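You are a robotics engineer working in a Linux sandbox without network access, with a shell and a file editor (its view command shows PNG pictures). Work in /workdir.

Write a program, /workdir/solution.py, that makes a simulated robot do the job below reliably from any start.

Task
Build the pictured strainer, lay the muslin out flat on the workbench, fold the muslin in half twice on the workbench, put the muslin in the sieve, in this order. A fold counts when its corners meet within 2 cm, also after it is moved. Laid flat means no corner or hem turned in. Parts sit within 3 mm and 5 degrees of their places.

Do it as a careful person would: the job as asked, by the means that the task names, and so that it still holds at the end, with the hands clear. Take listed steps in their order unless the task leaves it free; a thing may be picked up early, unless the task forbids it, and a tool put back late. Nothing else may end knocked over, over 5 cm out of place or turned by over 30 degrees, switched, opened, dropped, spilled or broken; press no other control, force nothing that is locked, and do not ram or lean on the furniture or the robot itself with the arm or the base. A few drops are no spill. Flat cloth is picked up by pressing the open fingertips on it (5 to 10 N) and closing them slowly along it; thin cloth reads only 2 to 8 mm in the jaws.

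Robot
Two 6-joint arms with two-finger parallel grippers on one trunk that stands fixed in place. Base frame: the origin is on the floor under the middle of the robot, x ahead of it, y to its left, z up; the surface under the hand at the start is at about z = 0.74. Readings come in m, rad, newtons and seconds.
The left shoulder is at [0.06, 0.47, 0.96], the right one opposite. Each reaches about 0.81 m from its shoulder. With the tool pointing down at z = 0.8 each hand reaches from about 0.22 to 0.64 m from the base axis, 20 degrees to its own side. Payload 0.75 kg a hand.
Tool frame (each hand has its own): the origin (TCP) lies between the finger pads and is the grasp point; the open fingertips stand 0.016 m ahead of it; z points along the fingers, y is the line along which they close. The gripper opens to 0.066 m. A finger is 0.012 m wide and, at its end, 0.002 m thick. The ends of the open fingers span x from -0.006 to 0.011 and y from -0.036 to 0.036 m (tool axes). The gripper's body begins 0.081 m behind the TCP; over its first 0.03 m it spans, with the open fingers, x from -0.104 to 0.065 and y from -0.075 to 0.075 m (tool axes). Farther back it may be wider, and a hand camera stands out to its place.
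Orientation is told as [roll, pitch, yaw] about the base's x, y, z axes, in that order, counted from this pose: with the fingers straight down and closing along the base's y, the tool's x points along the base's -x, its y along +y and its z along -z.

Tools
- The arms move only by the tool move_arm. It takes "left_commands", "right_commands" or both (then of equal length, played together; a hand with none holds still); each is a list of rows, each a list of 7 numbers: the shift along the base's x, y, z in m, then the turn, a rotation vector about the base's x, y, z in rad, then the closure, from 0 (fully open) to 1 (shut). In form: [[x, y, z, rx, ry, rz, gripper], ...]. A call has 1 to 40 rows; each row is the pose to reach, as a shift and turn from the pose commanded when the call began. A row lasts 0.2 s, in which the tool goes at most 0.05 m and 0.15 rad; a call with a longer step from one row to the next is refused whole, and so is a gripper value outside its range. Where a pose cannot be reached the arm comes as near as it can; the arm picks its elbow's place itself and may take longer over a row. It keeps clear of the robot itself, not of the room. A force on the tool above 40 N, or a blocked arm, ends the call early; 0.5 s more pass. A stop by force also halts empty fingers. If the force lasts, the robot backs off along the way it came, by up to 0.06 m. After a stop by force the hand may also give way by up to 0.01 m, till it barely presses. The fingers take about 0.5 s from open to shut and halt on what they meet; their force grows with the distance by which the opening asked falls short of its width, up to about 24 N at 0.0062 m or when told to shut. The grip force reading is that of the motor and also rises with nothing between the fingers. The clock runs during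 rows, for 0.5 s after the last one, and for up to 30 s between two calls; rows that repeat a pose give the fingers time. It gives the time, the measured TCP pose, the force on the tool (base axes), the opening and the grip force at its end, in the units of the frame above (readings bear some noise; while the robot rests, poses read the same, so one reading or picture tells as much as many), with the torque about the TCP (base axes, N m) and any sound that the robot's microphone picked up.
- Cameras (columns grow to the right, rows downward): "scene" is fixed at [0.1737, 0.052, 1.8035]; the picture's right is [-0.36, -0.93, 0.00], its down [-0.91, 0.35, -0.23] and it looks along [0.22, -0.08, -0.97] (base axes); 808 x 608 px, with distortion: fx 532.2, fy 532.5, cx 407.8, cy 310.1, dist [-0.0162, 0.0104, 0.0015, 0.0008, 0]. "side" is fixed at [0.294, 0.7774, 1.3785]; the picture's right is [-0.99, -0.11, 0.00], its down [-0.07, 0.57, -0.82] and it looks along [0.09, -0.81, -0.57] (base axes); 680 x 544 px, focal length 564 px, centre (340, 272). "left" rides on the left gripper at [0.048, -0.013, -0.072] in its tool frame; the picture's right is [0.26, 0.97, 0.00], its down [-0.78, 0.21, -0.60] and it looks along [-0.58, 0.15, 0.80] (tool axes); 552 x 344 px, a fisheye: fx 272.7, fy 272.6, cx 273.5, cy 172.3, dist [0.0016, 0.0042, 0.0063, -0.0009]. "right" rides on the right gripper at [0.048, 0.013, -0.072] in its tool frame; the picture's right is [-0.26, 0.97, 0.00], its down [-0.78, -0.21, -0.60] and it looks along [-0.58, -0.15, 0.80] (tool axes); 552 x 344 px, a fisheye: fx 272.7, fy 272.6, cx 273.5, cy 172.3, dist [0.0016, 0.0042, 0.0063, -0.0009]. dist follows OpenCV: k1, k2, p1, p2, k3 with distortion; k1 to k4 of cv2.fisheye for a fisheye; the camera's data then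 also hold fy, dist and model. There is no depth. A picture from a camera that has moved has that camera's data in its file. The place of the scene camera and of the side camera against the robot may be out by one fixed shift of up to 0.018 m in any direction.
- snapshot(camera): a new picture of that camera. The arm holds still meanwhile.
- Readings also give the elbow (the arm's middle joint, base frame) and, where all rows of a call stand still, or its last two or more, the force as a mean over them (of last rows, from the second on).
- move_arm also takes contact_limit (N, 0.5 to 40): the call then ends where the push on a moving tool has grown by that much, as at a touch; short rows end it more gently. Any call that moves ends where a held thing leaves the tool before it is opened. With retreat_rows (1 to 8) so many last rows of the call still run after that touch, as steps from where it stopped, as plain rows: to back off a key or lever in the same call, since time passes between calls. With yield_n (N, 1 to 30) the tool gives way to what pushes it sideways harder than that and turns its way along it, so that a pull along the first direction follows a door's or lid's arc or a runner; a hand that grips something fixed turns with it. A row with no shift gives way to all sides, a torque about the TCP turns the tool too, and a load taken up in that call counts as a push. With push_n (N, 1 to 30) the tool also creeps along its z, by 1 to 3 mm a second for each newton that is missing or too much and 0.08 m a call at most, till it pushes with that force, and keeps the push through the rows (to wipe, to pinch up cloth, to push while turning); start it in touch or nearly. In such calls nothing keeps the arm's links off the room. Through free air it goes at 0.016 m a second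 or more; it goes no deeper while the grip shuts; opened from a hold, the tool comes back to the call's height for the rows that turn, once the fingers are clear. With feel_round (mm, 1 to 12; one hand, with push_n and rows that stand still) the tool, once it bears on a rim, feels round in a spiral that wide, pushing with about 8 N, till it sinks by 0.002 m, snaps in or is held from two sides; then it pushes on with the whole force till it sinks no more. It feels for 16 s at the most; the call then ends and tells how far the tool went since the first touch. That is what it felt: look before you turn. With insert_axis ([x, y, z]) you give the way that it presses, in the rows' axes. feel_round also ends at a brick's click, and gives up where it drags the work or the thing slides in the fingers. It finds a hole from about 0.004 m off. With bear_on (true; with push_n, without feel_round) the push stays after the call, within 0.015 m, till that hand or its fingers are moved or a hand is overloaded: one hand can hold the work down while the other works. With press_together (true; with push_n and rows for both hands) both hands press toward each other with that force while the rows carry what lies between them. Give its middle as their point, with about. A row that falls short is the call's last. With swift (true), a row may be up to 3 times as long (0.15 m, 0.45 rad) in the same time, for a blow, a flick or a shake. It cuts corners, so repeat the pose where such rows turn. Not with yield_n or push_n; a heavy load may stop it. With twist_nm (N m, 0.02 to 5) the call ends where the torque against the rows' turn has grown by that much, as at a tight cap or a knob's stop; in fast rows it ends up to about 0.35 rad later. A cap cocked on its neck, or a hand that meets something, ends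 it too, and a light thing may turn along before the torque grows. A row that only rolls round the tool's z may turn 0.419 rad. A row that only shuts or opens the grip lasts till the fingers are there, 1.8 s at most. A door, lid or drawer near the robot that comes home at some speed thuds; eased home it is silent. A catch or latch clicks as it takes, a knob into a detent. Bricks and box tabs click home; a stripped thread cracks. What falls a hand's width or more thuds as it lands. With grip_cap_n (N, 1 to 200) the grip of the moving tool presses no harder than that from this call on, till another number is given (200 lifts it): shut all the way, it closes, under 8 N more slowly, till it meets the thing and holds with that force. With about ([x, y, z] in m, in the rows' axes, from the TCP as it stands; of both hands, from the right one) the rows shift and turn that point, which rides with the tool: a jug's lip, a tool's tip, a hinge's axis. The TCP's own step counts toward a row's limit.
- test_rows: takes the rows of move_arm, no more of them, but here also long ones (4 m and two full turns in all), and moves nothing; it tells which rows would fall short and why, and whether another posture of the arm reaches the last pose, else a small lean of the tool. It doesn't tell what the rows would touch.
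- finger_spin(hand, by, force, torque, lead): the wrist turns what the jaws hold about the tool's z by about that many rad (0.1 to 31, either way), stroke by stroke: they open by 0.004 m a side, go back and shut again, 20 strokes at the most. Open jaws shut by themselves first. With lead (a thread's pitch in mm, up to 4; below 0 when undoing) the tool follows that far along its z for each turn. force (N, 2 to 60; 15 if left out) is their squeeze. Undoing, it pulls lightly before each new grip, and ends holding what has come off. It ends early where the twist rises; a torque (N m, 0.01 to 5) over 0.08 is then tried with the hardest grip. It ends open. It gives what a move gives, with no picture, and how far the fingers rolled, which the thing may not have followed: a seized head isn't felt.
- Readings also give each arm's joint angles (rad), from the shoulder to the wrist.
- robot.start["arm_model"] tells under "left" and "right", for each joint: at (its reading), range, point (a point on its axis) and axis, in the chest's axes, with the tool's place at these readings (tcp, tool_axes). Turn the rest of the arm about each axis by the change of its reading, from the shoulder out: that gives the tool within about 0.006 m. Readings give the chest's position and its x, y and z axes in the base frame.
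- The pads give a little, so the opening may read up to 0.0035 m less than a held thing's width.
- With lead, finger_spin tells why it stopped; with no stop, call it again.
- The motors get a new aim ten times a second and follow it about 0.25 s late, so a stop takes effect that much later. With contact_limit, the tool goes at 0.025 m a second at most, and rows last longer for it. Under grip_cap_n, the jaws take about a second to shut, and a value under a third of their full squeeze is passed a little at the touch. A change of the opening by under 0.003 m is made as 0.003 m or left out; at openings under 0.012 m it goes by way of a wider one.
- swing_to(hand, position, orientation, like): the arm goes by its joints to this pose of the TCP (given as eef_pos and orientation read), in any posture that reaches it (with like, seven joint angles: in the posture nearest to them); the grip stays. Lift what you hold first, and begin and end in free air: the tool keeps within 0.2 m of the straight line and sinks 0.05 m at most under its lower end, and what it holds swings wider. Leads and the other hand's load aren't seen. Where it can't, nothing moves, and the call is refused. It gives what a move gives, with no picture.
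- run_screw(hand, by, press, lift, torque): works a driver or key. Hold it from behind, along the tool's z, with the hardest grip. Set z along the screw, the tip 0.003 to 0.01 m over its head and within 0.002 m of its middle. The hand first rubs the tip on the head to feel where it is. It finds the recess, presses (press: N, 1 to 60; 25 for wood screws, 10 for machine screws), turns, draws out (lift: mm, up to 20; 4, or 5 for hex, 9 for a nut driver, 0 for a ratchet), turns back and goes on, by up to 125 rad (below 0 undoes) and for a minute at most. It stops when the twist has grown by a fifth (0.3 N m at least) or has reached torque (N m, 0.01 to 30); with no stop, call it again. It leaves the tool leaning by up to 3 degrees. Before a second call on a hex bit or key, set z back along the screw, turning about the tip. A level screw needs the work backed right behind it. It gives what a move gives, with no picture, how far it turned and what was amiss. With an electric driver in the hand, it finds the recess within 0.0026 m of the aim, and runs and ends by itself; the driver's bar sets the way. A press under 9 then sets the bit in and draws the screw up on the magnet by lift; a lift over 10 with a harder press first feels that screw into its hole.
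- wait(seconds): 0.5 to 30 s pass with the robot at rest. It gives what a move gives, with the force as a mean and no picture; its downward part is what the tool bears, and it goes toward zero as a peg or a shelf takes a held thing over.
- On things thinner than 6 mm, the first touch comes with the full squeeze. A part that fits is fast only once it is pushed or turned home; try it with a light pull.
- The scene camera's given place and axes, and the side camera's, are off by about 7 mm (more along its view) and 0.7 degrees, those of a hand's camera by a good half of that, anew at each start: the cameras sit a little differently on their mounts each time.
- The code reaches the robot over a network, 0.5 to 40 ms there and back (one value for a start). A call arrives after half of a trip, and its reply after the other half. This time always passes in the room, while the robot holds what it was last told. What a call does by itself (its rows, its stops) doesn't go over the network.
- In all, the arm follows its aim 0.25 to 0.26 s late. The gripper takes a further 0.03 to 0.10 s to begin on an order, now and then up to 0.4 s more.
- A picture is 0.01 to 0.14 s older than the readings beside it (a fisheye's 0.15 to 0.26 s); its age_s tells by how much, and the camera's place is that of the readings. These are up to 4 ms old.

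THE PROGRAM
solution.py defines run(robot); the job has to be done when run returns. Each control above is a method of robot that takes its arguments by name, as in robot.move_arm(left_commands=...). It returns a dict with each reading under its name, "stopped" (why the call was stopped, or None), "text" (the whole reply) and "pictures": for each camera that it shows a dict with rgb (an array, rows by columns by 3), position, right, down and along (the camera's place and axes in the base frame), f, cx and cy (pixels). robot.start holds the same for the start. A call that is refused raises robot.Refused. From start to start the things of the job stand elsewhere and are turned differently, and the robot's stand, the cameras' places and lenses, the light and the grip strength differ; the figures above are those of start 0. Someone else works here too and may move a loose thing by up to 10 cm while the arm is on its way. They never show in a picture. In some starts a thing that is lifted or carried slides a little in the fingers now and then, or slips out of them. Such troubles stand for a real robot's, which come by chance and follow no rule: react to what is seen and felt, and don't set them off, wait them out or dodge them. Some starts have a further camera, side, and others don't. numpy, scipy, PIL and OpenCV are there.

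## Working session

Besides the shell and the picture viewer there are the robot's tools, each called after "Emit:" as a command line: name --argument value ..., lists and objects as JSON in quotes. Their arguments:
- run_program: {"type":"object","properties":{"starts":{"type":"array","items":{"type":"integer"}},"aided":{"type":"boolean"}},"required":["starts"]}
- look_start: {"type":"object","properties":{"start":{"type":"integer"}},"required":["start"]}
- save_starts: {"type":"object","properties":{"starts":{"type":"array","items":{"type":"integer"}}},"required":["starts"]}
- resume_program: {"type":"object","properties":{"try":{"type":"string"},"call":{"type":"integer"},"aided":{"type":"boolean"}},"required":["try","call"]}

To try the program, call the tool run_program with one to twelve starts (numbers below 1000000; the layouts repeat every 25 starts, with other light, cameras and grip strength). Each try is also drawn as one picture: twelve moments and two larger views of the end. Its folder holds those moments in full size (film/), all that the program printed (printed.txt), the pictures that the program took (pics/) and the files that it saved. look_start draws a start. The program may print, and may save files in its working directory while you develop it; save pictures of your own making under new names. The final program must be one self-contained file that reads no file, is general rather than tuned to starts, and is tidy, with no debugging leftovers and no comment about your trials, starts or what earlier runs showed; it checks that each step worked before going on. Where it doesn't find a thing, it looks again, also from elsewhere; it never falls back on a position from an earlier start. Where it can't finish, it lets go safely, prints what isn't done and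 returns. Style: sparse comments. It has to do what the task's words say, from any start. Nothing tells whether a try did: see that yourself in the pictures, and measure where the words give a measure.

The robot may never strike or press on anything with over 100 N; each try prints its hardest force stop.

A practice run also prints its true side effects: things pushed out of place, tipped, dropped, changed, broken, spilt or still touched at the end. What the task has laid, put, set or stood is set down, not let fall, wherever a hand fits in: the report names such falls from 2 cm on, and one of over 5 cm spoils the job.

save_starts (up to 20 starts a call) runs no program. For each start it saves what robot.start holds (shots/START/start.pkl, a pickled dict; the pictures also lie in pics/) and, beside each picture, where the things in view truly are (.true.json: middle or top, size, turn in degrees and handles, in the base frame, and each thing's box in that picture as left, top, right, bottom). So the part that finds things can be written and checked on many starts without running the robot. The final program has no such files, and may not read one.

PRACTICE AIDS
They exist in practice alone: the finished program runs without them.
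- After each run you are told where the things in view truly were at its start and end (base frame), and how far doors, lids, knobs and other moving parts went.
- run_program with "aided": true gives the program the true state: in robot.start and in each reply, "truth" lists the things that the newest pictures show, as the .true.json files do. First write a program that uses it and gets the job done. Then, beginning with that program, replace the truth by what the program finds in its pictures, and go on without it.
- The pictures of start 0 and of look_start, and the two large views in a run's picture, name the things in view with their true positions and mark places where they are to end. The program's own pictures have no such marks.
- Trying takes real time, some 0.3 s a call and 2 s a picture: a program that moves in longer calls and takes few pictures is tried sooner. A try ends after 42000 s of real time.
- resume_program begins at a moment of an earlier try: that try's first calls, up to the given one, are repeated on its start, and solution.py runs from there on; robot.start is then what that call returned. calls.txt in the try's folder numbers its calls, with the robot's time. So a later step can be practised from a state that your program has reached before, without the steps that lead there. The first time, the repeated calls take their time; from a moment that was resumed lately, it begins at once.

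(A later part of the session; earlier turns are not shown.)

```bash
cd /workdir && sed -n 326,800p src/fold.py
```

```text
class Folder(Bench):
    def pair(self, first, second, hand):
        """Corners for the left and the right hand; hand is 1 if the cloth lies to the left of the edge between them."""
        return {self.left: first.slanted(hand * np.pi / 4), self.right: second.slanted(-hand * np.pi / 4)}

    def take_edge(self, corners, box=None, ways=AT_HEM):
        self.take(corners, ways, box)
        for grip in self.grips.values():
            grip.face(np.sign(corners[self.left].slant) * self.ahead)

    def stretch(self):
        """Draws the hanging cloth taut, moving the right hand out until it trails its command; gives the span to keep."""
        arm, start = self.right, self.right.pose
        room = min(self.local(arm.tip)[1] - self.END - 0.03, 0.36 - norm(self.left.tip - arm.tip))
        for d in np.arange(0.02, room, 0.02):
            self.rig.go(arm, shifted(start, at(-d * self.leftward, 0.0)), step=0.014, gain=0)
            lag = d + (arm.pose - start)[:2, 3] @ self.leftward
            DEV.setdefault('lags', []).append(int(mm(lag)))
            if not all(map(self.holds, self.rig.arms)):
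                raise Slip
            if lag > 0.006:
                break
        print('  stretch', DEV.pop('lags', ''), mm(norm(self.left.tip - arm.tip)))
        return norm(self.left.tip - arm.tip) - 0.004

    def lay(self):
        """Hangs the cloth from both hands and draws it out over the bench toward the robot."""
        first, length = at(self.home + 0.02 * self.ahead - 0.012 * self.leftward, 0.0), SIDE - 0.018
        far = max([length] + [d for d in length + np.arange(0, 0.07, 0.005) if norm(first[:2] + d * self.ahead - self.left.shoulder[:2]) < 0.8
                              and self.local(first)[0] + d < self.FAR - 0.03])
        top, across = first + at(far * self.ahead, length + 0.025), at(-self.leftward, 0.0)
        self.hoist({self.left: top, self.right: top + np.clip(norm(self.left.tip - self.right.tip), 0.19, 0.21) * across})
        span, short = self.stretch(), at(self.left.tip - top, 0.0)
        dev_hang(self)
        track = first + np.array([short + at((far - 0.01) * self.ahead, length), at(0.025 * self.ahead, 0.024), 0.012 * UP])
        self.lead({self.left: track, self.right: track + (span - np.array([[0], [0.006], [0.01]])) * across}, self.ahead, 0.03)

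    def drape(self, places):
        """Draws the lower half of the cloth up over the bench's edge; from these places it would hang down to home."""
        out = self.NEAR - 0.024 - self.local(self.home)[0]
        self.hoist({arm: p + at(out * self.ahead, 0.025) for arm, p in places.items()})
        track = [(out, -0.06), (0.05, -0.075), (0.11, -0.09), (SIDE / 2 + 0.012, -0.095), (SIDE / 2 + 0.004, 0.01 - SIDE / 2)]
        self.draw(places, self.ahead, track, None, 0.025)

    def spread(self, hand, ways, side):
        """Lays a heap out by the corner at home and the one furthest to a side, or by that one alone if hand is 0.

        Whichever corner hung lowest lies furthest away afterwards."""
        print('  spread', hand)
        for attempt in range(4):
            patch = self.see('heap', 0.01)
            corners = patch.corners()
            first = max(corners, key=lambda c: c.p @ (0.5 * self.leftward - 0.85 * self.ahead) + 0.012 * c.turn)
            seconds = sorted(corners, key=lambda c: -self.local(c.p) @ side - 0.004 * c.turn)
            if not hand:
                self.take({self.right: seconds[0]}, ways)
                self.rig.go(self.right, shifted(self.right.pose, 0.06 * UP))
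                break
            for second in seconds[:3 if attempt > 1 and norm(first.p - self.home) < 0.035 else 1]:
                if self.can_pinch(self.pair(first, second, hand), ways[0]):
                    self.take_edge(self.pair(first, second, hand), None, ways)
                    return self.lay()
            shift = self.home - first.p + 0.02 * first.inward
            shift -= max(self.local(patch.rim + shift)[:, 1].max() + 0.004 - self.EDGE, 0) * self.leftward
            if not attempt and norm(shift) > 0.03:
                start = patch.middle + (0.1 * patch.area / SIDE ** 2 - 0.01) * unit(shift)
                self.slide([start, start + shift], 0.045)
            else:
                self.slide([first.p + 0.022 * first.inward, self.home + 0.012 * (self.ahead - self.leftward)], 0.013)
            self.withdraw(self.right)

    def shove(self, middle, area, shift, turn, lead):
        """Slides and turns the cloth, pressing so far beside its middle that it follows as one piece; gives where points go."""
        def moved(p, t=1.0):
            return middle + t * turned(shift, (t - 1) * turn / 2) + turned(p - middle, t * turn)

        aside = GYRATION * area * turn / (norm(shift) + 1e-6)
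        start = middle + turned(np.array([lead, -aside]), heading(shift) - turn / 2)
        self.slide([moved(start, t) for t in np.linspace(0, 1, 2 + int(abs(turn) / 0.2))], np.clip(np.sqrt(area) - 2 * abs(aside) - 0.05, 0.02, 0.064), turn + 1e-6)
        return moved

    @property
    def berth(self):
        return self.home + max(self.NEAR + 0.024 - self.local(self.home)[0], 0.004) * self.ahead

    def way_home(self, patch, box, anchor):
        """The shift of the cloth's middle and the turn that square it up, with a point of it at home."""
        turn = wrap(heading(self.ahead - self.leftward) - heading(box[2] - box[0]))
        goal = self.berth - max(self.local(self.berth + turned(patch.rim - anchor, turn))[:, 1].max() + 0.008 - self.EDGE, 0) * self.leftward
        return goal + turned(patch.middle - anchor, turn) - patch.middle, turn

    def bring_home(self, patch, box):
        """Slides and turns the cloth till the box's first corner is at home; gives its new silhouette and box."""
        for _ in range(7):
            shift, turn = self.way_home(patch, box, patch.tips(box)[0].p)
            if norm(shift) < 0.01 and abs(turn) < 0.06:
                break
            step = turn / np.ceil(abs(turn) / 0.9 + 1e-6)
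            least = GYRATION * np.sqrt(patch.area) * abs(step) / 0.37
            shifts = max(norm(shift) * (step == turn), least) * toward(heading(shift) + np.arange(24) * np.pi / 12).T
            u, w = self.local(patch.middle + shifts[:, None] + turned(patch.rim[::5] - patch.middle, step)).T
            crowding = np.maximum([w - self.EDGE, self.END - w, u - self.FAR, self.BRINK - 0.085 - u], 0).max((0, 1))
            self.shove(patch.middle, patch.area, shifts[np.argmin(norm(shifts - shift) + 4 * crowding)], step, 0.06 - 0.03 * abs(step))
            self.withdraw(self.right)
            patch = self.see('moved')
            box = patch.square(turned(unit(box[0] - box[2]), step))
            print('  moved', round(patch.area / SIDE ** 2, 2), mm(self.local(box[0]) - self.local(self.home)), round(np.degrees(self.way_home(patch, box, box[0])[1])))
        return patch, box

    def iron(self, patch, box, depth):
        """Lets so much of the cloth hang over the bench's edge and draws it home by its far hem; that undoes tucks and pleats."""
        normal = unit((box[2:] - box[:2]).mean(0))
        hem, (shift, turn) = patch.tip(box[2:].mean(0), -normal).p, self.way_home(patch, box, box[0])
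        length = np.percentile((hem - patch.rim) @ normal, 85)
        end = patch.middle + shift + turned(hem - 0.035 * normal - patch.middle, turn)
        first = shift + (self.BRINK + min(SIDE - 0.045, max(length - 0.025, SIDE - 0.075)) - 0.035 - self.local(end)[0]) * self.ahead
        start = hem - 0.035 * normal
        if norm(first) > 0.015:
            start = self.shove(patch.middle, patch.area, first, np.clip(turn, *np.array([-7, 7]) * norm(first)), 0.03)(start)
        out = min(self.BRINK + max(length - depth, 0.085) - 0.035, self.local(start)[0])
        self.slide([start, *self.world([[u, self.local(end)[1]] for u in (out, out, self.local(self.berth)[0] + SIDE - 0.035)])])

    def edge_from_home(self, patch, box, hand):
        """The corners at the ends of the near or of the left side, if the hands can pinch them."""
        tips = patch.tips(box)
        corners = self.pair(tips[0], tips[hand], hand)
        return corners if self.local(np.array([tips[0].p, tips[hand].p]))[:, 0].min() > self.NEAR + 0.004 and self.can_pinch(corners) else None

    def flatten(self, first):
        """Works on the muslin until it lies flat; gives its near corners and its box."""
        spreads = itertools.chain(first, itertools.cycle(FOR_HEAP))
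        tried, last, limit = set(), np.inf, 0.011
        for _ in range(60):
            patch = self.see('state')
            box, share = patch.square(self.leftward - self.ahead), patch.area / SIDE ** 2
            faults = np.maximum(patch.flaws(box) - 0.005, [patch.bluntness(tip) for tip in patch.tips(box)])
            dev_state(self, patch, box, faults)
            near, smooth = faults[:2].max(), share > 0.9 and faults.max() < limit
            corners = smooth and self.edge_from_home(patch, box, 1)
            if corners:
                return corners, box
            if 0.02 < near < last - 0.008:
                tried &= {'turn'}
            last, limit = near, min(limit + 0.001 * (faults.max() < 0.025), 0.018)
            with contextlib.suppress(Slip):
                if smooth and 'home' not in tried:
                    tried.add('home')
                    self.bring_home(patch, box)
                elif share > 0.8 and np.sum(self.local(patch.rim)[:, 0] < self.NEAR + 0.002) > 25:
                    print('  pull')
                    self.shove(patch.middle, patch.area, 0.05 * self.ahead, 0.0, 0.07)
                elif share > 0.58 and near > 0.009 and 'iron' not in tried:
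                    tried.add('iron')
                    print('  iron')
                    self.iron(patch, box, min(0.05 + 1.6 * near, 0.12))
                elif share < 0.64:
                    tried = set()
                    self.spread(*next(spreads))
                elif near > limit and 'wipe' not in tried:
                    tried.add('wipe')
                    for tip, fault in zip(patch.tips(box), faults[:2]):
                        if fault > limit:
                            print('  wipe')
                            self.wipe(tip, WIPES[1 + int(fault < 0.03):])
                elif share > 0.9 and max(faults.max(), limit) < 0.016:
                    limit = 0.016
                elif faults[2:].max() > limit and 'turn' not in tried:
                    tried = {'turn'}
                    print('  turn')
                    self.bring_home(patch, np.roll(box, 1 if faults[3] > faults[2] else -1, 0))
                else:
                    tried = set()
                    self.relay(patch, box, faults)
            self.put_down()
        raise Failure('the muslin does not lie flat')

    def relay(self, patch, box, faults):
        """Lays the cloth out anew by its best side, which is first turned to be the near or the left one."""
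        first, hand = min(itertools.product((0, 1, -1), (1, -1)), key=lambda way: faults[way[0]] + faults[sum(way)] + 0.012 * abs(way[0]))
        print('  relay', first, 'A' if hand > 0 else 'B')
        corners = not first and self.edge_from_home(patch, box, hand) or self.edge_from_home(*self.bring_home(patch, np.roll(box, -first, 0)), hand)
        if not corners:
            return self.spread(*FOR_HEAP[0])
        self.take_edge(corners)
        self.lay()

    def lay_half(self, runs, width):
        """Drapes the cloth until its lower half lies square and smooth on the bench; gives the corners of that half."""
        goal = self.berth + np.array([[0, 0], [width, 0], [width, 0.1], [0, 0.1]]) @ [-self.leftward, self.ahead]
        heights = SIDE - np.array([0.022, 0.016])
        for k in range(5):
            self.drape({arm: at(self.home - runs[arm] * self.leftward, h) for arm, h in zip(self.rig.arms, heights)})
            patch = self.silhouette(self.rig.look(None, 'half'), 0.003)
            if patch is None:
                raise Slip
            hem = patch.align(goal, 0.04, 0.04, (3, 0, 1))
            tips = [patch.confirm(Corner(p, unit(self.ahead - arm.side * self.leftward)), 0.03) for arm, p in zip(self.rig.arms, hem)]
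            flaws = patch.flaws(hem + [[0], [0], [0.1], [0.1]] * unit(hem[3] - hem[0]), 0.07)[:2]
            leads = ([tip.p for tip in tips] - goal[:2]) @ self.ahead
            dev_half(self, tips, flaws, leads)
            if max(flaws.max(), np.ptp(leads), -leads.min(), self.local(tips[0].p)[1] - self.EDGE + 0.017) < 0.014 + 0.002 * k:
                break
            heights -= np.clip(0.6 * leads, -0.02, 0.02)
        return dict(zip(self.rig.arms, tips)), unit(hem[[1, 3]] - hem[0])

    def land(self, tips, axes, insets, span, early):
        """Brings the hands down near the lower half's corners, watching them; gives how far each was dragged along on the way."""
        seen = []
        for d, h in (0.03, 0.036), (0.011, 0.01), (0, 0):
            spots = {arm: tip.p + insets[arm] @ axes - early[arm] * (d / 0.03) ** 0.5 * axes[1] for arm, tip in tips.items()}
            excess = max(norm(spots[self.left] - spots[self.right]) - span, 0) / 2 * axes[0]
            self.draw({arm: at(p + arm.side * excess, 0.012) for arm, p in spots.items()}, axes[1], [(d, h)], axes[1], 0.01 + 0.4 * d)
            for arm, tip in tips.items():
                near = self.close_up(arm, tip.p + 0.02 * tip.inward, 'land' if d else 'held')
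                tips[arm] = near.confirm(tip, 0.02 + d / 6) if near else tip
            seen.append([tip.p @ axes[1] for tip in tips.values()])
        print('  land', *mm(np.diff(seen, axis=0)).T)
        return dict(zip(tips, np.subtract(seen[0], seen[-1])))

    def first_fold(self, corners, box):
        """Lifts the near edge, lays the lower half of the cloth down and sets the held corners on its corners."""
        self.take_edge(corners, box)
        runs, width = {arm: (grip.p - box[0]) @ unit(box[1] - box[0]) for arm, grip in self.grips.items()}, norm(box[1] - box[0])
        insets = {self.left: [runs[self.left] / 2 - 0.001, 0.018], self.right: [(runs[self.right] - width) / 2 + 0.001, 0.015]}
        span, early = norm(self.left.tip - self.right.tip) + 0.004, {self.left: 0.0, self.right: 0.005}
        for _ in range(3):
            dragged = [arm for arm, d in self.land(*self.lay_half(runs, width), insets, span, early).items() if d > 0.011]
            if not dragged:
                break
            early.update({arm: early[arm] + 0.007 for arm in dragged})
        dev_held(self)
        self.release(self.left, self.right)
        dev_tips(self, 'raw1')
        self.withdraw()

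    def folded(self, size, first, slack=0.0):
        """The cloth's silhouette and box, if it lies neatly folded to this size."""
        patch = self.see('folded', 0.005)
        box = patch.quad(first)
        misfit, flaws = norm(np.roll(box, -1, 0) - box) - size * 2, patch.flaws(box)
        print('  folded', mm(misfit), mm(flaws))
        if max(np.abs(misfit).max(), flaws[0] - 0.005, flaws[1]) > self.tolerance + slack:
            raise Slip
        return patch, box

    def split(self, arm):
        """Whether the upper layer's corner has flopped forward, into what should be the shadow of the raised end."""
        view, inner = self.rig.look(arm, 'split'), -np.sign(arm.pose[2, 1])
        light = sample(np.float32(view.rgb).mean(-1), view.project(apply(arm.pose, at(np.mgrid[0.025:0.05:0.001, 0:0.1:0.001].T * [1, inner], 0.012))))
        print('  split', np.mean(light[15:30] > 0.88 * np.percentile(light[40:], 85)).round(2))
        return np.mean(light[15:30] > 0.88 * np.percentile(light[40:], 85)) > 0.2

    def second_fold(self):
        """Lays the right end of the strip over on its left end."""
        arm = self.right
        for ways in (BOTH_LAYERS, BOTH_LAYERS[1:], BOTH_LAYERS[1:]):
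            patch, box = self.folded(STRIP, self.leftward - self.ahead)
            along, normal = unit(box[1] - box[0]), turned(unit(box[2] - box[1]), np.pi / 2)
            self.take({arm: patch.tip(box[1] + 0.066 * unit(box[2] - box[1]), normal)}, ways, box)
            p = self.grips[arm].p
            grip = self.grips[arm]
            tilt = 0.85 * np.sign(toward(grip.yaw + grip.skew + np.pi / 2) @ along)
            grip.rock += tilt
            for step in (0.02, 0.044), (0.08, 0.044):
                self.draw({arm: at(p, 0.0)}, -along, [step], along, 0.015)
                dev_wings(self, 'raised', along)
            self.split(arm)
            grip.rock -= tilt
            self.draw({arm: at(p, 0.0)}, -along, [(0.135, 0.032)], along, 0.015)
            dev_wings(self, 'rolled', along)
            if self.cleared(self.rig.look(arm, 'rolled'), box[1] + np.mgrid[0.015:0.05:0.002, 0.005:0.065:0.002].T @ unit(box[[0, 2]] - box[1]), 0.1):
                break
            self.draw({arm: at(p, 0.0)}, -along, [(0.1, 0.042), (0.05, 0.048), (0, 0.012)], along, 0.015)
            self.put_down()
        else:
            raise Slip
        spot = ((box[1] - p) @ along + 0.007) * along + cross(along, p - box[1]) * unit(box[3] - box[0])
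        seen, stub = self.silhouette(self.rig.look(None, 'stub'), 0.003), box[[0, 0, 3, 3]] + [[0], [0.1], [0.1], [0]] * along
        stub = seen.align(stub, 0.025, 0.04, (2, 3, 0)) if seen else stub
        print('  stub', mm(self.local(stub[0]) - self.local(box[0])))
        for d, h in (0.04, 0.016), (0.012, 0.014), (0, 0.012), (0, 0):
            self.draw({arm: at(stub[0] + spot, 0.02)}, along, [(d, h)], along, 0.01 + 0.4 * d)
            near = h and self.close_up(arm, stub[0] + spot, 'land')
            stub = near.align(stub, 0.015) if near else stub
        dev_wings(self, 'held2', along)
        self.release(arm)
        dev_tips(self, 'raw2')
        box = self.comb(stub[[0, 0, 3, 3]] + [[0], [SIDE / 2], [SIDE / 2], [0]] * unit(stub[1] - stub[0]))
        dev_tips(self, 'comb')
        box = self.smooth_packet(box)
        dev_tips(self, 'wiped')
        self.comb(box, 0.105)

    def see_packet(self, box, tag='packet'):
        self.withdraw(self.right)
        view = self.rig.look(None, tag)
        patch = self.silhouette(view, 0.005)
        for reach in (0.025, 0.01) if patch else ():
            box = patch.align(box, reach, 0.1, (1, 2, 3))
        return view, box

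    def comb(self, box, depth=0.09):
        """Lets the packet's loose corners hang over the bench's edge and draws them back, so that turned-in ones fall open."""
        turn = wrap(heading(self.ahead) - heading(box[2] - box[0]))
        if abs(turn) > 0.3:
            box = self.shove(box.mean(0), (SIDE / 2) ** 2, -0.025 * self.ahead - 0.035 * self.leftward, turn, 0.015)(box)
        box = self.see_packet(box, 'turned')[1]
        start, tip = box[2] + 0.055 * unit(box[0] - box[2]), self.local(box[0])[0]
        self.slide([start + (u - tip) * self.ahead for u in (tip, *[self.BRINK - depth] * 3, self.BRINK + 0.03)])
        return self.see_packet(box + (self.BRINK + 0.03 - tip) * self.ahead, 'combed')[1]

    def smooth_packet(self, box):
        """Strokes the upper half out to its two loose corners; one that is flipped back shows by its shadow."""
        for k in range(4):
            view, box = self.see_packet(box)
            along, away = axes = unit(box[[1, 3]] - box[0])
            places = box[0] + np.mgrid[0:SIDE / 2:0.001, 0:SIDE / 2:0.001].T @ axes
            light = ndimage.gaussian_filter(sample(np.float32(view.rgb).mean(-1), view.project(at(places, BENCH + 0.006))), 1.5)
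            shade = (light < 0.92 * ndimage.grey_closing(light, 21))[:, 22:110]
            near, far = shade[16:60].sum() > 300, shade[70:122].sum() > 350
            print('  shade', shade[16:60].sum(), shade[70:122].sum(), '#', view.number)
            if k == 2 or (k and not near and not far):
                return box
            if far:
                self.wipe(Corner(box[3], turned(-away, 0.55)), WIPES)
            if near or not k:
                self.wipe(Corner(box[0] + 0.008 * away, turned(along, 0.45)), WIPES)

    def wipe(self, corner, strokes):
        """Pins the cloth with one finger and strokes it toward a corner with the other."""
        for how in [how for how in strokes if self.can_pinch({self.right: corner}, how)]:
            grasps = self.grasps({self.right: corner}, how)
            self.visit({arm: shifted(T, 0.045 * UP) for arm, (T, e) in grasps.items()}, grip=0.8)
            self.stroke(grasps, how, np.linspace(0.013, how.gap, 7), 0.045)

    def plan_scoop(self, w):
        """The best way to scoop under a hem that crosses the bench's edge at w."""
        arm, angles = self.left, np.mgrid[0.1:0.91:0.1, 0.52:0.95:0.07, 0:0.65:0.08].reshape(3, -1).T
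        scoops = sorted((Scoop(arm, self.world([self.BRINK, w - 0.01]), self.ahead, *a) for a in angles), key=lambda scoop: scoop.cost)
        for spare, scoop in itertools.product((0.003, -0.002, -0.007), scoops):
            outer, inner = self.world([[self.BRINK - scoop.out - spare, w + d] for d in (0.016, -scoop.under)])
            poses = scoop.way_out(*self.lookout(w))[::-1]
            poses += [scoop.pose(outer, -scoop.dip), scoop.pose(inner, -scoop.dip), scoop.pose(inner - 0.01 * self.leftward, 0.006, 0)]
            body = np.vstack([apply(T, HAND_CORNERS[16:]) for T in poses[-3:]])
            if (body[:, 0].min() > 0.11 and np.all((body[:, 2] > BENCH + 0.011) | (self.local(body)[:, 0] < self.BRINK - 0.012))
                    and np.all(scoop.q - arm.errors > LOW + 0.05) and scoop.q[3] + scoop.q[5] < 0
                    and min(gap_to(T, self.hands.obstacles) for T in poses) > 0.002 and dev_count() and self.rig.allows(arm, poses)):
                print('  stance', spare, scoop.angles, mm([scoop.out, scoop.dip, scoop.under]), scoop.q[3:].round(2), DEV.pop('count', 0))
                return scoop
        raise Failure('there is no room to pick the folded muslin up')

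    def lookout(self, w):
        """Where the left hand sees the bench's edge at w from, and a place above that."""
        return at(self.world([self.BRINK - 0.006, w + 0.05]), 0.03), at(self.world([self.BRINK + 0.015, w + 0.03]), 0.1)

    def see_brink(self, w):
        """Where the left hand's camera has a hem that crosses the bench's edge near w."""
        view, (u, v) = self.rig.look(self.left, 'brink'), np.mgrid[0.002:0.008:0.0005, 0.03:-0.06:-0.0005]
        cloth = sample(np.float32(creamy(view)), view.project(at(self.world(np.stack([self.BRINK + u, w + v], -1)), BENCH + 0.001)))
        hem = np.argmax(np.cumsum(0.5 - cloth.mean(0)))
        print('  brink', mm(v[0, hem]), '#', view.number)
        return np.array([self.BRINK, w + v[0, hem]]) if 16 < hem < 110 else None

    def jut(self, box, goal):
        """Slides the packet till its loose corners jut over the bench's edge, pressing so far off its middle that they come to lead."""
        for _ in range(4):
            turn = wrap(Scoop.ASKEW + heading(self.ahead - self.leftward) - heading(box[2] - box[0]))
            turn = np.clip(turn, *np.array([-8, 8]) * norm(goal - box[0]))
            moved = self.shove(box.mean(0), (SIDE / 2) ** 2, goal - turned(box[0] - box.mean(0), turn) - box.mean(0), turn, 0.015)
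            box = self.see_packet(moved(box), 'jut')[1]
            dev_jut(self, box[0], goal, box)
            if np.all(np.abs(self.local(box[0]) - self.local(goal)) < [0.004, 0.01]):
                break
        return box

    def pick_up(self):
        w = min(self.local(self.home)[1], self.EDGE - 0.048)
        scoop = self.plan_scoop(w)
        for thickest in 0.0055, 0.007, 0.01, 0.01:
            patch, box = self.folded(PACKET, 0.3 * self.leftward - self.ahead, 0.008)
            box = self.jut(patch.align(box, 0.01, 0.1, (1, 2, 3)), self.world([self.BRINK - scoop.jut, w - scoop.jut * scoop.ASKEW]))
            way_out = scoop.way_out(*self.lookout(w))
            self.visit({self.left: way_out[-1]}, grip=0.0)
            self.rig.play({self.left: way_out[::-1]})
            spot = self.see_brink(w)
            if spot is not None and self.scoop(scoop, spot, unit(box[2] - box[0]), thickest):
                return
            self.rig.play({self.left: way_out})
            self.withdraw(self.left)
            self.slide([box.mean(0) + d * self.ahead for d in (0.015, 0.085)])
            self.withdraw(self.right)
            dev_tips(self, 'back')
        raise Slip

    def scoop(self, scoop, spot, inward, thickest):
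        """Takes the four loose corners by their faces, with one finger passing under them; lets go again if they are missed or bunched."""
        arm, out, dip, under = self.left, scoop.out, scoop.dip, scoop.under
        track = [(out, -0.03, 0.015, GAPE)] + [(out, -0.012, h, GAPE) for h in (0.003, -0.012, -dip)]
        track += [(out - 0.005, d, -dip, GAPE) for d in np.linspace(-0.003, under, 3)]
        track += [(out - 0.005 * (1 - t), under + 0.01 * t, (dip + 0.009) * t - dip, GAPE - 0.034 * t) for t in np.linspace(0, 1, 6)]
        track += [(*track[-1][:3], gap) for gap in (0.026, 0.02, 0.013, 0.006, 0, 0, 0)]
        poses = [scoop.pose(self.world(spot - [u, d]), h, gap) for u, d, h, gap in track]
        self.rig.play({arm: poses[:7]}, gain=0, dogged=True)
        dev_low(self, spot)
        self.rig.play({arm: poses[7:]}, {arm: [1 - row[3] / GAPE for row in track[7:]]}, gain=0, dogged=True)
        dev_scooped(self)
        self.grips[arm] = grip = Grip(arm, arm.pose, arm.tip[:2], -unit(arm.pose[:2, 1]), inward)
        lift = [scoop.pose(grip.p + t * t * 0.04 * inward, 0.009 + t * 0.041, 0.0) for t in (0.25, 0.5, 0.75, 1)]
        self.rig.play({arm: lift + lift[-1:]}, gain=0, dogged=True)
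        beneath = self.world(spot + np.mgrid[0.003:0.013:0.001, -0.035:-0.005:0.001].T)
        if self.holds(arm) and arm.width < thickest and self.cleared(self.rig.look(arm, 'lifted'), beneath, 0.5):
            self.rig.play({arm: scoop.way_out(at(grip.p + 0.04 * inward, 0.05), at(grip.p + 0.05 * inward, 0.13), 0.0)})
            return True
        self.rig.play({arm: lift[::-1] + poses[-1:]}, gain=0, dogged=True)
        self.rig.play({arm: [poses[k] for k in (12, 12, 11, 1, 0)]}, {arm: [0.3] * 5}, gain=0, dogged=True)
        return False

    def carry(self):
        """Lifts the packet by its loose corners and lays it in the sieve, with the hand slanting as it did when it took them."""
        arm, length, mesh = self.left, SIDE / np.sqrt(2) - 0.028, SEAT + MESH - BENCH
        way = unit(self.ahead - self.leftward)
        way = max(unit(np.array(CORNERS) @ self.job.stand[:2, :2].T), key=lambda d: d @ way)
        self.draw({arm: at(arm.tip, 0.0)}, way, [(0.01, length), (0, mesh + length + 0.06)], None, 0.025)
        dev_tips(self, 'up')
        self.grips[arm].face(way)
        end = at(self.job.stand[:2, 3] - (length / 2 - 0.026) * way - 0.006 * turned(way, np.pi / 2) - 0.01 * self.leftward - 0.015 * self.ahead, mesh)
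        self.draw({arm: end}, way, [(length + 0.012, length + 0.06), (length + 0.012, length + 0.02)])
        side(self.rig, 'hang')
        self.draw({arm: end}, way, [(length + 0.008, length), (length - 0.02, length - 0.012), (0.35 * length, 0.5 * length), (0.008, 0.035)], way, 0.02)
        e, down = at(-unit(arm.pose[:2, 1]), 0.0), end + (BENCH + 0.01) * UP - arm.tip
        T = shifted(rocked(arm.pose, e, np.arcsin(-arm.pose[2, 1]) - 0.6), down)
        self.rig.go(arm, T, step=0.012)
        self.rig.look(arm, 'laid')
        dev_tips(self, 'down')
        track = np.array([(0, 0), (0, 0), (10, 2), (22, 8), (32, 18), (36, 50)]) / 1000
        self.rig.play({arm: [shifted(T, h * UP - d * e - 0.01 * T[:3, 1]) for d, h in track]}, {arm: [1 - 0.02 / GAPE] * len(track)}, gain=0, dogged=True)

    def in_sieve(self):
        """Whether the packet lies inside the sieve's rim, still folded."""
        view = self.rig.look(None, 'final')
        grid = np.mgrid[-0.13:0.13:0.001, -0.13:0.13:0.001].T
        mask = largest(sample(creamy(view), view.project(at(apply(self.job.stand, at(grid, 0.0)), SEAT + MESH + 0.01))) * (np.abs(grid).max(-1) < SIEVE) > 0.5)
        print('  in sieve', mask is not None and (round(mask.sum() * 4e-6 / SIDE ** 2, 2), np.sum(mask & (np.abs(grid).max(-1) > SIEVE - 0.002))))
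        return mask is not None and 0.8 < mask.sum() * 4e-6 / SIDE ** 2 < 1.2 and np.sum(mask & (np.abs(grid).max(-1) > SIEVE - 0.002)) < 150

    def work(self):
        """Flattens, folds and stows the muslin, and begins again wherever it has come undone."""
        self.make_room()
        self.withdraw()
        first = []
        for _ in range(8):
            try:
                self.job.done = 1
                corners, box = self.flatten(first)
                self.job.done, first = 2, FOR_STRIP
                self.first_fold(corners, box)
                self.second_fold()
                dev_tips(self, 'fold2')
                self.job.done, first = 3, FOR_PACKET
                self.pick_up()
                self.carry()
                self.withdraw()
                dev_tips(self, 'end')
                if self.in_sieve():
                    return
                raise Failure('the muslin does not lie folded in the sieve')
            except Slip as slip:
                failed(slip)
                self.tolerance += 0.001
                self.put_down()
                self.follow_strainer()
        raise Failure('the muslin keeps coming undone')
```

```bash
cd /workdir && cat src/dev.py | head -200; cat src/main.py src/job.py; cat src/cloth.py
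```

```text
import pickle, os
np.set_printoptions(linewidth=200, suppress=True, precision=4)
LOG=[]
KNOWN={}
def print(*a):
    with open('log.txt','a') as f: f.write(' '.join(str(x) for x in a)+'\n')
def note_truth(T):
    legs=[t for t in T if t['name']=='bamboo leg']
    if legs: KNOWN['legs']=legs
    KNOWN.update({t['name']:t for t in T[::-1]})
_look=Rig.look
def look(self,arm=None,tag=''):
    name=arm.name if arm else 'scene'
    r=self.robot.snapshot(camera=name);T=r.get('truth') or []
    if not KNOWN: note_truth(self.robot.start.get('truth') or [])
    note_truth(T)
    view=View(r['pictures'][name])
    if arm: view.pose=arm.pose@arm.mount
    elif self.scene_pose is not None: view.pose=self.scene_pose
    import sys
    tag=tag or sys._getframe(1).f_code.co_name
    LOG.append(1);view.number=len(LOG);view.truth=T
    state={a.name:dict(pose=a.pose,q=a.q,errors=a.errors,mount=a.mount,width=a.width) for a in self.arms}
    pickle.dump((name,tag,dict(r['pictures'][name],pose=view.pose,state=state,calls=CALLS[0]),T),open('snap%03d.pkl'%len(LOG),'wb'))
    return view
Rig.look=look
def side(rig,tag=''):
    try: r=rig.robot.snapshot(camera='side')
    except rig.robot.Refused: return
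    LOG.append(1);pickle.dump(('side',tag,r['pictures']['side'],r.get('truth') or []),open('snap%03d.pkl'%len(LOG),'wb'))
CALLS=[0]
_take=Rig.take
def take(self,reply):
    self.clock=reply['clock']
    import re,sys
    where=[]
    fr=sys._getframe(1)
    while fr: where.append(fr.f_code.co_name);fr=fr.f_back
    where='<'.join(w for w in where if w not in('send','play','move','go','travel','run','<module>'))[:28]
    if reply['stopped']: print('   STOP',round(reply['clock'],1),where,reply['stopped'][8:52])
    for m in re.findall(r'(\w+) hand out of reach[^(]*\(([^)]*)',reply['text']): 
        if reply['clock']>DEV.get('short',0)+3: print('   SHORT',round(reply['clock'],1),where,m[0],m[1][:30])
        DEV['short']=reply['clock']
    return _take(self,reply)
Rig.take=take
def save_state(job,name='state.pkl'):
    pickle.dump(dict(arms={a.name:(a.errors,a.mount,a.nominal) for a in job.rig.arms},scene=job.rig.scene_pose,stand=job.stand,board=job.board,known=KNOWN),open(name,'wb'))
def load_state(job,name):
    d=pickle.load(open(name,'rb'))
    for a in job.rig.arms: a.errors,a.mount,a.nominal=d['arms'][a.name]
    job.rig.scene_pose,job.stand,job.board=d['scene'],d['stand'],d['board'];KNOWN.update(d['known'])
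def true_stand():
    s=KNOWN['drip stand'];return level([*s['centre'][:2],np.radians(s['yaw']+90)],BOARD)
def dev_leg(b,view,corner):
    if 'legs' not in KNOWN: return ''
    S=true_stand();want=np.array([corner[0]*.0875,corner[1]*.0875,SOCKET_FLOOR+LEG/2])
    d,t=min(((apply(inv(S),t['centre'])-want,t['tilt']) for t in KNOWN['legs']),key=lambda x:norm(x[0]))
    return 'TRUE',(d*1000).round(1),t
def dev_sieve(b,view):
    t=[t for t in view.truth if t['name']=='sieve' and 'centre' in t]
    if not t: return ''
    t=t[0];S=true_stand()
    return 'TRUE',(apply(inv(S),t['centre'])*1000).round(1),t['tilt'],wrap(t['yaw']-KNOWN['drip stand']['yaw'],90),t['foot_top_z']

def start_no():
    import re
    return int(re.search(r'start(\d+)',os.getcwd())[1])
def quick(job):
    name=f'/workdir/states/{start_no()}.pkl'
    if os.path.exists(name): load_state(job,name);job.park()
    else: job.calibrate();save_state(job)
def mus():
    m=KNOWN['muslin'];return np.array(m['own_corners']),m.get('lies_open')
def true_corners(f):
    G=f.job.stand@inv(true_stand());c=apply(G,mus()[0]);c[:,2]=mus()[0][:,2];return c
def try_build(job):
    job.calibrate();save_state(job)
    b=Builder(job)
    try: b.legs();b.sieve()
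    except Failure as e:
        print('FAIL',e);job.rig.jaws({a:0.06 for a in job.rig.arms});job.park()
    save_state(job,'built.pkl')
    print('end',job.rig.clock)
def mm(x): return np.round(np.asarray(x)*1000).astype(int)

import itertools
DEV={}
def ordered(f,box):
    c=true_corners(f);ways=[np.roll(c[::d],k,0) for d in (1,-1) for k in range(4)]
    return min(ways,key=lambda x:np.sum(np.minimum(norm(x[:,:2]-box),.15)))
def dev_pinch(f,grasps,how):
    for arm in grasps: f.rig.look(arm,'pinched')
    c=true_corners(f);name=[n+str(w.index(how)) for n,w in (('H',AT_HEM),('T',TOP_LAYER),('B',BOTH_LAYERS)) if how in w][0]
    print('  pinch',name,*[f'{a.name[0]}{a.width*1000:.1f} t{np.sort(mm(norm(c-a.tip)))[0]} s{np.degrees(f.grips[a].skew):.0f}' for a,(T,e) in grasps.items()],'#',len(LOG))
def dev_hang(f):
    f.rig.look(None,'hang');side(f.rig,'hang');c=true_corners(f);out=[]
    for a in f.rig.arms:
        i=np.argmin(norm(c-a.tip));b=min([(i+1)%4,(i-1)%4],key=lambda m:c[m,2]);out.append(norm(c[b]-a.tip))
    print('  hang',mm(out),'f',*[round(float(np.dot(a.force[:2],f.leftward))) for a in f.rig.arms])
def dev_state(f,patch,box,flaws):
    if f.rig.clock>DEV.get('limit',1e9)-50: raise Failure('time')
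    if patch.area<.5*SIDE**2: return print('state',round(f.rig.clock),mus()[1],'#',len(LOG))
    c=ordered(f,box);d=norm(c[:,:2]-box-.004*unit(box.mean(0)-box))
    print('state',round(f.rig.clock),mus()[1],*[f'{mm(x)}/{mm(y)}z{mm(p[2]-BENCH)}' for x,y,p in zip(flaws,d,c)],'at',mm(f.local(box[0])-f.local(f.home)),'#',len(LOG))
def dev_half(f,tips,flaws,leads):
    c=true_corners(f);low=c[np.argsort(c[:,2])[:2]];low=low[np.argsort(-low[:,1])];p=np.array([t.p for t in tips])
    print('  half',mm(flaws),'lead',mm(leads),'w',mm(f.local(p[0])-f.local(f.home))[1],'off',mm(f.local(low[:,:2])-f.local(p)).ravel(),'#',len(LOG))
    DEV['low']=[int(np.argmin(norm(c-p))) for p in low]
def dev_save(job): save_state(job)
def dev_tips(f,tag):
    _tips(f,tag)
    if f.rig.clock>DEV.get('limit',1e9) and tag in('raw1','raw2','comb','wiped','back'): raise Failure('time')
def _tips(f,tag):
    f.rig.look(None,tag);c=true_corners(f);a,b=DEV.get('low',(0,1));d=(b-a)%4;c=c[[a,(a-d)%4,(b+d)%4,b]];loc=f.local(c[:,:2])
    if tag.endswith('1'): print(tag.upper(),round(f.rig.clock),'L',mm(loc[1]-loc[0]),'R',mm(loc[2]-loc[3]),'z',mm(c[:,2]-BENCH),'#',len(LOG))
    else: print(tag.upper(),round(f.rig.clock),mm(loc[0]-f.local(f.home if tag!='end' else f.job.stand[:2,3])),*mm(loc[1:]-loc[0]),'z',mm(c[:,2]-BENCH),'gap',mm(norm(loc[:,None]-loc).max()),mm(norm(c[:,None]-c).max()),'#',len(LOG))
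def trace_build(*a):
    with open('build.txt','a') as f: f.write(' '.join(str(x) for x in a)+'\n')
def resumed(robot,run='031'):
    old=pickle.load(open(f'/workdir/shots/{start_no()%25}/start.pkl','rb'))
    robot.start['pictures']=old['pictures']
    for k in old: robot.start.setdefault(k,old[k])
    job=Job(robot);load_state(job,f'/workdir/runs/{run}_start{start_no()}/built.pkl')
    f=Folder(job);job.rig.clock=0
    f.follow_strainer();f.home=f.choose_home();f.withdraw()
    return f
def measure(f,xy):
    arm=f.right;T=f.hands.stances({arm:f.wish(arm,xy,0.0)})[arm];f.visit({arm:shifted(T,0.03*UP)},grip=0.9);f.rig.go(arm,shifted(T,0.008*UP),step=0.015);z=[]
    for n in (5,15):
        f.rig.play({arm:[T]*3},forces={arm:[-0.7*n*UP,-n*UP,-n*UP]},dogged=True);z.append(round((arm.tip[2]-BENCH)*1000,1))
    f.rig.go(arm,shifted(T,0.03*UP),step=0.015,gain=0);return [float(x) for x in z]

def dev_held(f):
    c=true_corners(f);B=f.bench[:3,:3]
    print('  held',*[a.name[0]+' '+' '.join(str(mm((p-a.tip)@B)) for p in c[np.argsort(c[:,2])] if norm(p-a.tip)<.07) for a in f.rig.arms])
def dev_inspect(f,box,ks,tag):
    ends={arm:Corner(box[k],unit(box.mean(0)-box[k] if len(ks)<2 else unit(box[k-1]-box[k])+unit(box[k-3]-box[k])),slant=arm.side*np.pi/4*(len(ks)>1)) for arm,k in ks.items()}
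    if not f.can_pinch(ends): return print('  no inspect')
    f.visit({arm:shifted(T,0.04*UP-0.02*at(T[:2,2],0.0)-0.017*e) for arm,(T,e) in f.grasps(ends,AT_HEM[0]).items()},grip=0.0)
    for arm in ends: f.rig.look(arm,tag)
    f.withdraw(*ends)
def layers(f):
    c=true_corners(f);a,b=DEV.get('low',(0,1));d=(b-a)%4;return c[[a,(a-d)%4,(b+d)%4,b]]
def dev_low(f,spot):
    a=f.left;f.rig.look(a,'low');p=apply(a.pose,[0,a.width/2,TIP]);print('  low',mm([*(f.local(p[:2])-spot),p[2]-BENCH]),'tips',*[mm([*(f.local(c[:2])-spot),c[2]-BENCH]) for c in layers(f)])
def dev_scooped(f):
    a=f.left;f.rig.look(a,'pinched')
    print('  scooped',round(a.width*1000,1),*[mm((p-a.tip)@a.pose[:3,:3]) for p in layers(f)],'#',len(LOG))
def dev_jut(f,tip,goal,box):
    print('  jutted',mm(f.local(tip)-f.local(goal)),'true',mm(f.local(layers(f)[0,:2])-f.local(goal)),round(np.degrees(heading(box[1]-box[0])-heading(-f.leftward))),'#',len(LOG))
def endgame(f):
    f.second_fold();dev_tips(f,'fold2')
    f.pick_up();f.carry();f.rig.look(f.left,'inspect3');f.withdraw();dev_tips(f,'end');print('DONE',f.in_sieve())
    trace_build('  end', dev_sieve(None, f.rig.look()), [dev_leg(None, None, c)[1:] for c in CORNERS])
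def from_strip(robot,run):
    f=resumed(robot,run);c=true_corners(f);o=np.argsort(-c[:,1]);a=min(o[:2],key=lambda k:c[k,2]);DEV['low']=[a,[k for k in o[2:] if (k-a)%2][0]]
    dev_tips(f,'fold1');return f
def dev_count():
    DEV['count']=DEV.get('count',0)+1;return True
def failed(e):
    import traceback;print('FAIL',repr(e),[(x.name,x.lineno) for x in traceback.extract_tb(e.__traceback__)])

report=print
def dev_begin(w):
    if isinstance(w,Folder):
        save_state(w.job,'built.pkl');print('built',round(w.rig.clock),'home',mm(w.local(w.home)));DEV['limit']=w.rig.clock+LIMIT
def dev_end(job):
    print('DONE',round(job.rig.clock));trace_build('  end', dev_sieve(None, job.rig.look()), [dev_leg(None, None, c)[1:] for c in CORNERS])
LIMIT=520

def _slip(self):
    import sys;print('  SLIP',sys._getframe(1).f_code.co_name)
Slip.__init__=_slip

VARS={}
def var(name,default):
    return VARS.get(name,default)
def dev_wings(f,tag,along):
    a=f.right;f.rig.look(a,tag);f.rig.look(None,tag);c=layers(f)
    print('  '+tag,round(a.width*1000,1),'tilt',round(yaw_and_tilt(a.pose)[1]@along,2),*[mm([*(f.local(p[:2])-f.local(a.tip[:2])),p[2]-BENCH]) for p in c[2:]],'#',len(LOG))


STEPS = ['building the strainer', 'laying the muslin out flat', 'folding it in half twice', 'putting it in the sieve']


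def run(robot):
    job, worker = Job(robot), None
    try:
        for kind in Builder, Folder:
            worker = kind(job)
            dev_begin(worker)
            worker.work()
    except Exception as trouble:
        failed(trouble)
        report(f"Not done: {', '.join(STEPS[job.done:])} ({trouble}).")
        for step in ([worker.put_down] if worker else []) + [job.park]:
                step()
    dev_end(job)


class Job:
    def __init__(self, robot):
        self.rig = Rig(robot)
        self.left, self.right = self.rig.arms
        self.stand = self.board = None
        self.done = 0

    def rest(self, arm):
        return frame(rotz(arm.side * 0.2) @ DOWN, [0.22, arm.side * 0.55, 1.1])

    def park(self, *arms):
        arms = [arm for arm in arms or self.rig.arms if apart(arm.pose, self.rest(arm))[0] > 0.03 or not arm.synced]
        paths = {arm: [shifted(arm.pose, max(1.0 - arm.p[2], 0) * UP), self.rest(arm)] for arm in arms if arm.synced or arm.p[2] < 0.97}
        if paths:
            self.rig.move(paths, step=0.048)
        for arm in arms:
            if not arm.synced:
                self.rig.swing(arm, self.rest(arm))

    def calibrate(self):
        for _ in range(3):
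            self.park()
            self.rig.scene_pose = None
            scene = self.rig.look()
            stand, seen = find_stand(scene)
            if seen < 0.45:
                continue
            survey = Survey(self.rig, scene, stand)
            for arm in self.rig.arms:
                good = survey.calibrate(arm)
                self.park(arm)
                if not good:
                    break
            else:
                self.stand, self.board = survey.part(0, survey.x), survey.part(1, survey.x)
                return
        raise Failure('the drip stand was not found')

    def relocate(self):
        """Parks the hands and follows the stand and the board if they have been moved."""
        self.park()
        view = self.rig.look()
        near = locate(view, STAND_EDGES, flat(self.stand), BOARD, 0.009, 0.06)
        stand, seen = near if near[1] > 0.55 else max(near, find_stand(view), key=lambda fit: fit[1])
        if seen > 0.4 and norm(apply(stand, STAND_EDGES.points) - apply(self.stand, STAND_EDGES.points)).max() > 0.003:
            self.stand = stand
        board, sure = locate(view, BOARD_EDGES, flat(self.board), BOARD, 0.009, 0.06)
        if sure < 0.5:
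            board, sure = locate(view, BOARD_EDGES, flat(self.stand @ BOARD_FROM_STAND), BOARD, 0.03, 0.15)
        trace_build('relocate', seen, sure, (stand - self.stand)[:2, 3] * 1000, (board - self.board)[:2, 3] * 1000)
        if sure > 0.5 and apart(board, self.board)[0] > 0.003:
            self.board = board


SIDE = 0.272


def cross(a, b):
    return a[..., 0] * b[..., 1] - a[..., 1] * b[..., 0]


def turned(v, a):
    return v @ spin(2, a)[:2, :2].T


def line_through(points):
    fit = cv2.fitLine(np.float32(points * 1000), cv2.DIST_L1, 0, 0.01, 0.01).ravel().astype(float)
    return fit[2:] / 1000, fit[:2]


def meeting(first, second):
    (p, d), (q, e) = first, second
    return p + d * cross(q - p, e) / (cross(d, e) or 1e-9)


def creamy(view):
    """How much each pixel looks like the muslin rather than the bench, the wood or the robot."""
    a, b, light = tints(view).transpose(2, 0, 1)
    return ramp(a, 0.04, 0.18) * ramp(a - 0.5 * b, 0.44, 0.36) * ramp(light - 3 * b, -1.1, -0.7)


def green(view):
    return ramp(tints(view)[..., 0], 0.13, 0.07)


def largest(mask):
    labels, n = ndimage.label(cv2.morphologyEx(mask.astype(np.uint8), cv2.MORPH_OPEN, np.ones((3, 3), np.uint8)))
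    return ndimage.binary_fill_holes(labels == 1 + np.argmax(np.bincount(labels.ravel())[1:])) if n else None


class Corner:
    """A point of a silhouette, the direction into the cloth, the outline's turn there, and the slant at which to pinch it."""

    def __init__(self, p, inward, turn=np.pi / 2, slant=0.0):
        self.p, self.inward, self.turn, self.slant = p, inward, turn, slant

    def slanted(self, slant):
        return Corner(self.p, self.inward, self.turn, slant)


class Patch:
    """The muslin's silhouette, as an anticlockwise line of points a millimetre apart; free marks those beside bare bench."""

    def __init__(self, plan, mask, bare):
        self.plan, self.mask, self.bare, self.area = plan, np.float32(mask), np.float32(bare * ~mask), mask.sum() * plan.step ** 2
        self.middle = plan.world(np.argwhere(mask).mean(0)[::-1])
        rim = max(cv2.findContours(mask.astype(np.uint8), cv2.RETR_EXTERNAL, cv2.CHAIN_APPROX_NONE)[0], key=len)[:, 0]
        rim = ndimage.gaussian_filter1d(plan.world(rim), 1.5, axis=0, mode='wrap')
        rim = rim if cross(rim, np.roll(rim, -1, 0)).sum() > 0 else rim[::-1]
        rim = np.vstack([rim, rim[:1]])
        run = np.r_[0, np.cumsum(norm(np.diff(rim, axis=0)))]
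        self.rim = np.stack([np.interp(np.arange(0, run[-1], 0.001), run, rim[:, k]) for k in (0, 1)], -1)
        self.along = unit(np.roll(self.rim, -4, 0) - np.roll(self.rim, 4, 0))
        outside = self.rim + 0.005 * self.along[:, ::-1] * [1, -1]
        self.free = sample(self.bare, plan.cell(outside)[None], cv2.BORDER_CONSTANT)[0] > 0.5

    def corners(self, n=15, least=0.5):
        back, ahead = np.roll(self.rim, n, 0) - self.rim, np.roll(self.rim, -n, 0) - self.rim
        turn = np.arctan2(cross(-back, ahead), np.sum(-back * ahead, -1))
        peaks = np.flatnonzero((turn == ndimage.maximum_filter1d(turn, 2 * n - 5, mode='wrap')) & (turn > least))
        return [Corner(self.rim[i], unit(unit(back[i]) + unit(ahead[i])), turn[i]) for i in peaks]

    def edge(self, a, b, reach, trim=0.15):
        """The points of the outline that run along the middle of a line."""
        way = unit(b - a)
        share = (self.rim - a) @ way / norm(b - a)
        return self.rim[self.free & (np.abs(share - 0.5) < 0.5 - trim) & (np.abs(cross(way, self.rim - a)) < reach) & (self.along @ way > 0.8)]

    def quad(self, first):
        """Where the four sides would meet if they ran on straight, anticlockwise from the corner that lies furthest one way."""
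        box = cv2.boxPoints(cv2.minAreaRect(np.float32(self.rim * 1000))).astype(float) / 1000
        box = box if cross(box[1] - box[0], box[2] - box[1]) > 0 else box[::-1]
        box, lines = np.roll(box, -np.argmax(box @ first), 0), []
        for a, b in zip(box, np.roll(box, -1, 0)):
            points = self.edge(a, b, 0.05)
            lines.append(line_through(points if len(points) > 30 else np.array([a, b])))
        return np.array([meeting(lines[k], lines[k - 1]) for k in range(4)])

    def square(self, first):
        """The square that the cloth would fill if it lay flat, anticlockwise from the corner that lies furthest one way."""
        rim, out = self.rim[::3], self.along[::3, ::-1] * [1, -1]

        def place(axis):
            s = rim @ axis
            ends = s.min() + SIDE / 2, s.max() - SIDE / 2
            middles = np.arange(min(ends) - 0.02, max(ends) + 0.02, 0.002)
            beyond = np.abs(s - middles[:, None]) - SIDE / 2
            score = np.sum((np.abs(out @ axis) > 0.97) * (1 - 0.2 * out @ first) * np.exp(-(beyond / 0.004) ** 2) - (beyond > 0.007), 1)
            return score.max(), middles[np.argmax(score)] * axis

        angles = np.radians(np.arange(180))
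        scores, middles = zip(*map(place, toward(angles).T))
        k = np.argmax(np.add(scores[:90], scores[90:]))
        middle, axes = middles[k] + middles[k + 90], SIDE / 2 * toward(angles[[k, k + 90]]).T

        def shape(x):
            return np.array([[1 + x[3], x[5] + x[2]], [x[5] - x[2], 1 + x[4]]]) @ axes

        def beyond(x):
            return (np.abs((rim - middle - x[:2]) @ inv(shape(x))).max(1) - 1) * SIDE / 2

        x, _ = solve(beyond, np.zeros(6), [0.01, 0.01, 0.05, 0.01, 0.01, 0.006], np.full(len(rim), 8e3), 0.005)
        box = middle + x[:2] + np.array([[1, 1], [-1, 1], [-1, -1], [1, -1]]) @ shape(x)
        return np.roll(box, -np.argmax(box @ first), 0)

    def align(self, box, reach, turn=1e-4, sides=(0, 1, 2, 3)):
        """A box moved so that some of its sides lie on the outline."""
        rows, misses, middle = [np.zeros(3)], [0.0], box.mean(0)
        for k in sides:
            points, normal = self.edge(box[k], box[k - 3], reach, 0.07), turned(unit(box[k - 3] - box[k]), np.pi / 2)
            rows += [[*normal, cross(p - middle, normal)] for p in points]
            misses += list((points - box[k]) @ normal)
        x, rows = np.zeros(3), np.array(rows)
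        for scale in (reach, 0.005):
            x, _ = solve(lambda x: rows @ x - misses, x, [reach / 2, reach / 2, turn], np.full(len(rows), 2e4), scale)
        return middle + x[:2] + turned(box - middle, x[2])

    def flaws(self, box, reach=SIDE / 2):
        """For each corner of a box, the side of a square as large as what the cloth lacks or has too much near it."""
        cells = np.stack(np.meshgrid(*[np.arange(-0.02, reach, 0.001)] * 2), -1)
        depth, out = cells.min(-1), []
        for k, p in enumerate(box):
            sides = box[[k - 1, k - 3]] - p
            filled, bare = (sample(layer, self.plan.cell(p + cells @ unit(sides))) for layer in (self.mask, self.bare))
            wrong = bare * (depth > 0.003 + 0.02 * cells.max(-1)) + filled * (depth < -0.005)
            out.append(0.001 * np.sqrt(np.sum(wrong * np.all(cells < norm(sides) / 2, -1))))
        return np.array(out)

    def tip(self, p, inward):
        """The outermost point of the outline along a line through p."""
        return Corner(self.rim[np.argmin((self.rim - p) @ inward + 0.7 * np.abs(cross(inward, self.rim - p)))], inward)

    def tips(self, quad):
        return [self.tip(p, unit(unit(quad[k - 1] - p) + unit(quad[k - 3] - p))) for k, p in enumerate(quad)]

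    def bluntness(self, corner):
        """How far a corner stays short of where the hems on either side of it would meet."""
        around = np.roll(self.rim, -np.argmin(norm(self.rim - corner.p)), 0)
        return (corner.p - meeting(line_through(around[18:50]), line_through(around[-50:-18]))) @ corner.inward

    def confirm(self, corner, reach):
        """A corner from another picture, as this one has it if it shows it well."""
        seen = self.tip(corner.p, corner.inward)
        around = np.argmin(norm(self.rim - seen.p)) + np.arange(-5, 6)
        clear = norm(seen.p - corner.p) < reach and self.free[around % len(self.free)].mean() > 0.7
        return Corner(seen.p, corner.inward, corner.turn, corner.slant) if clear else corner
```

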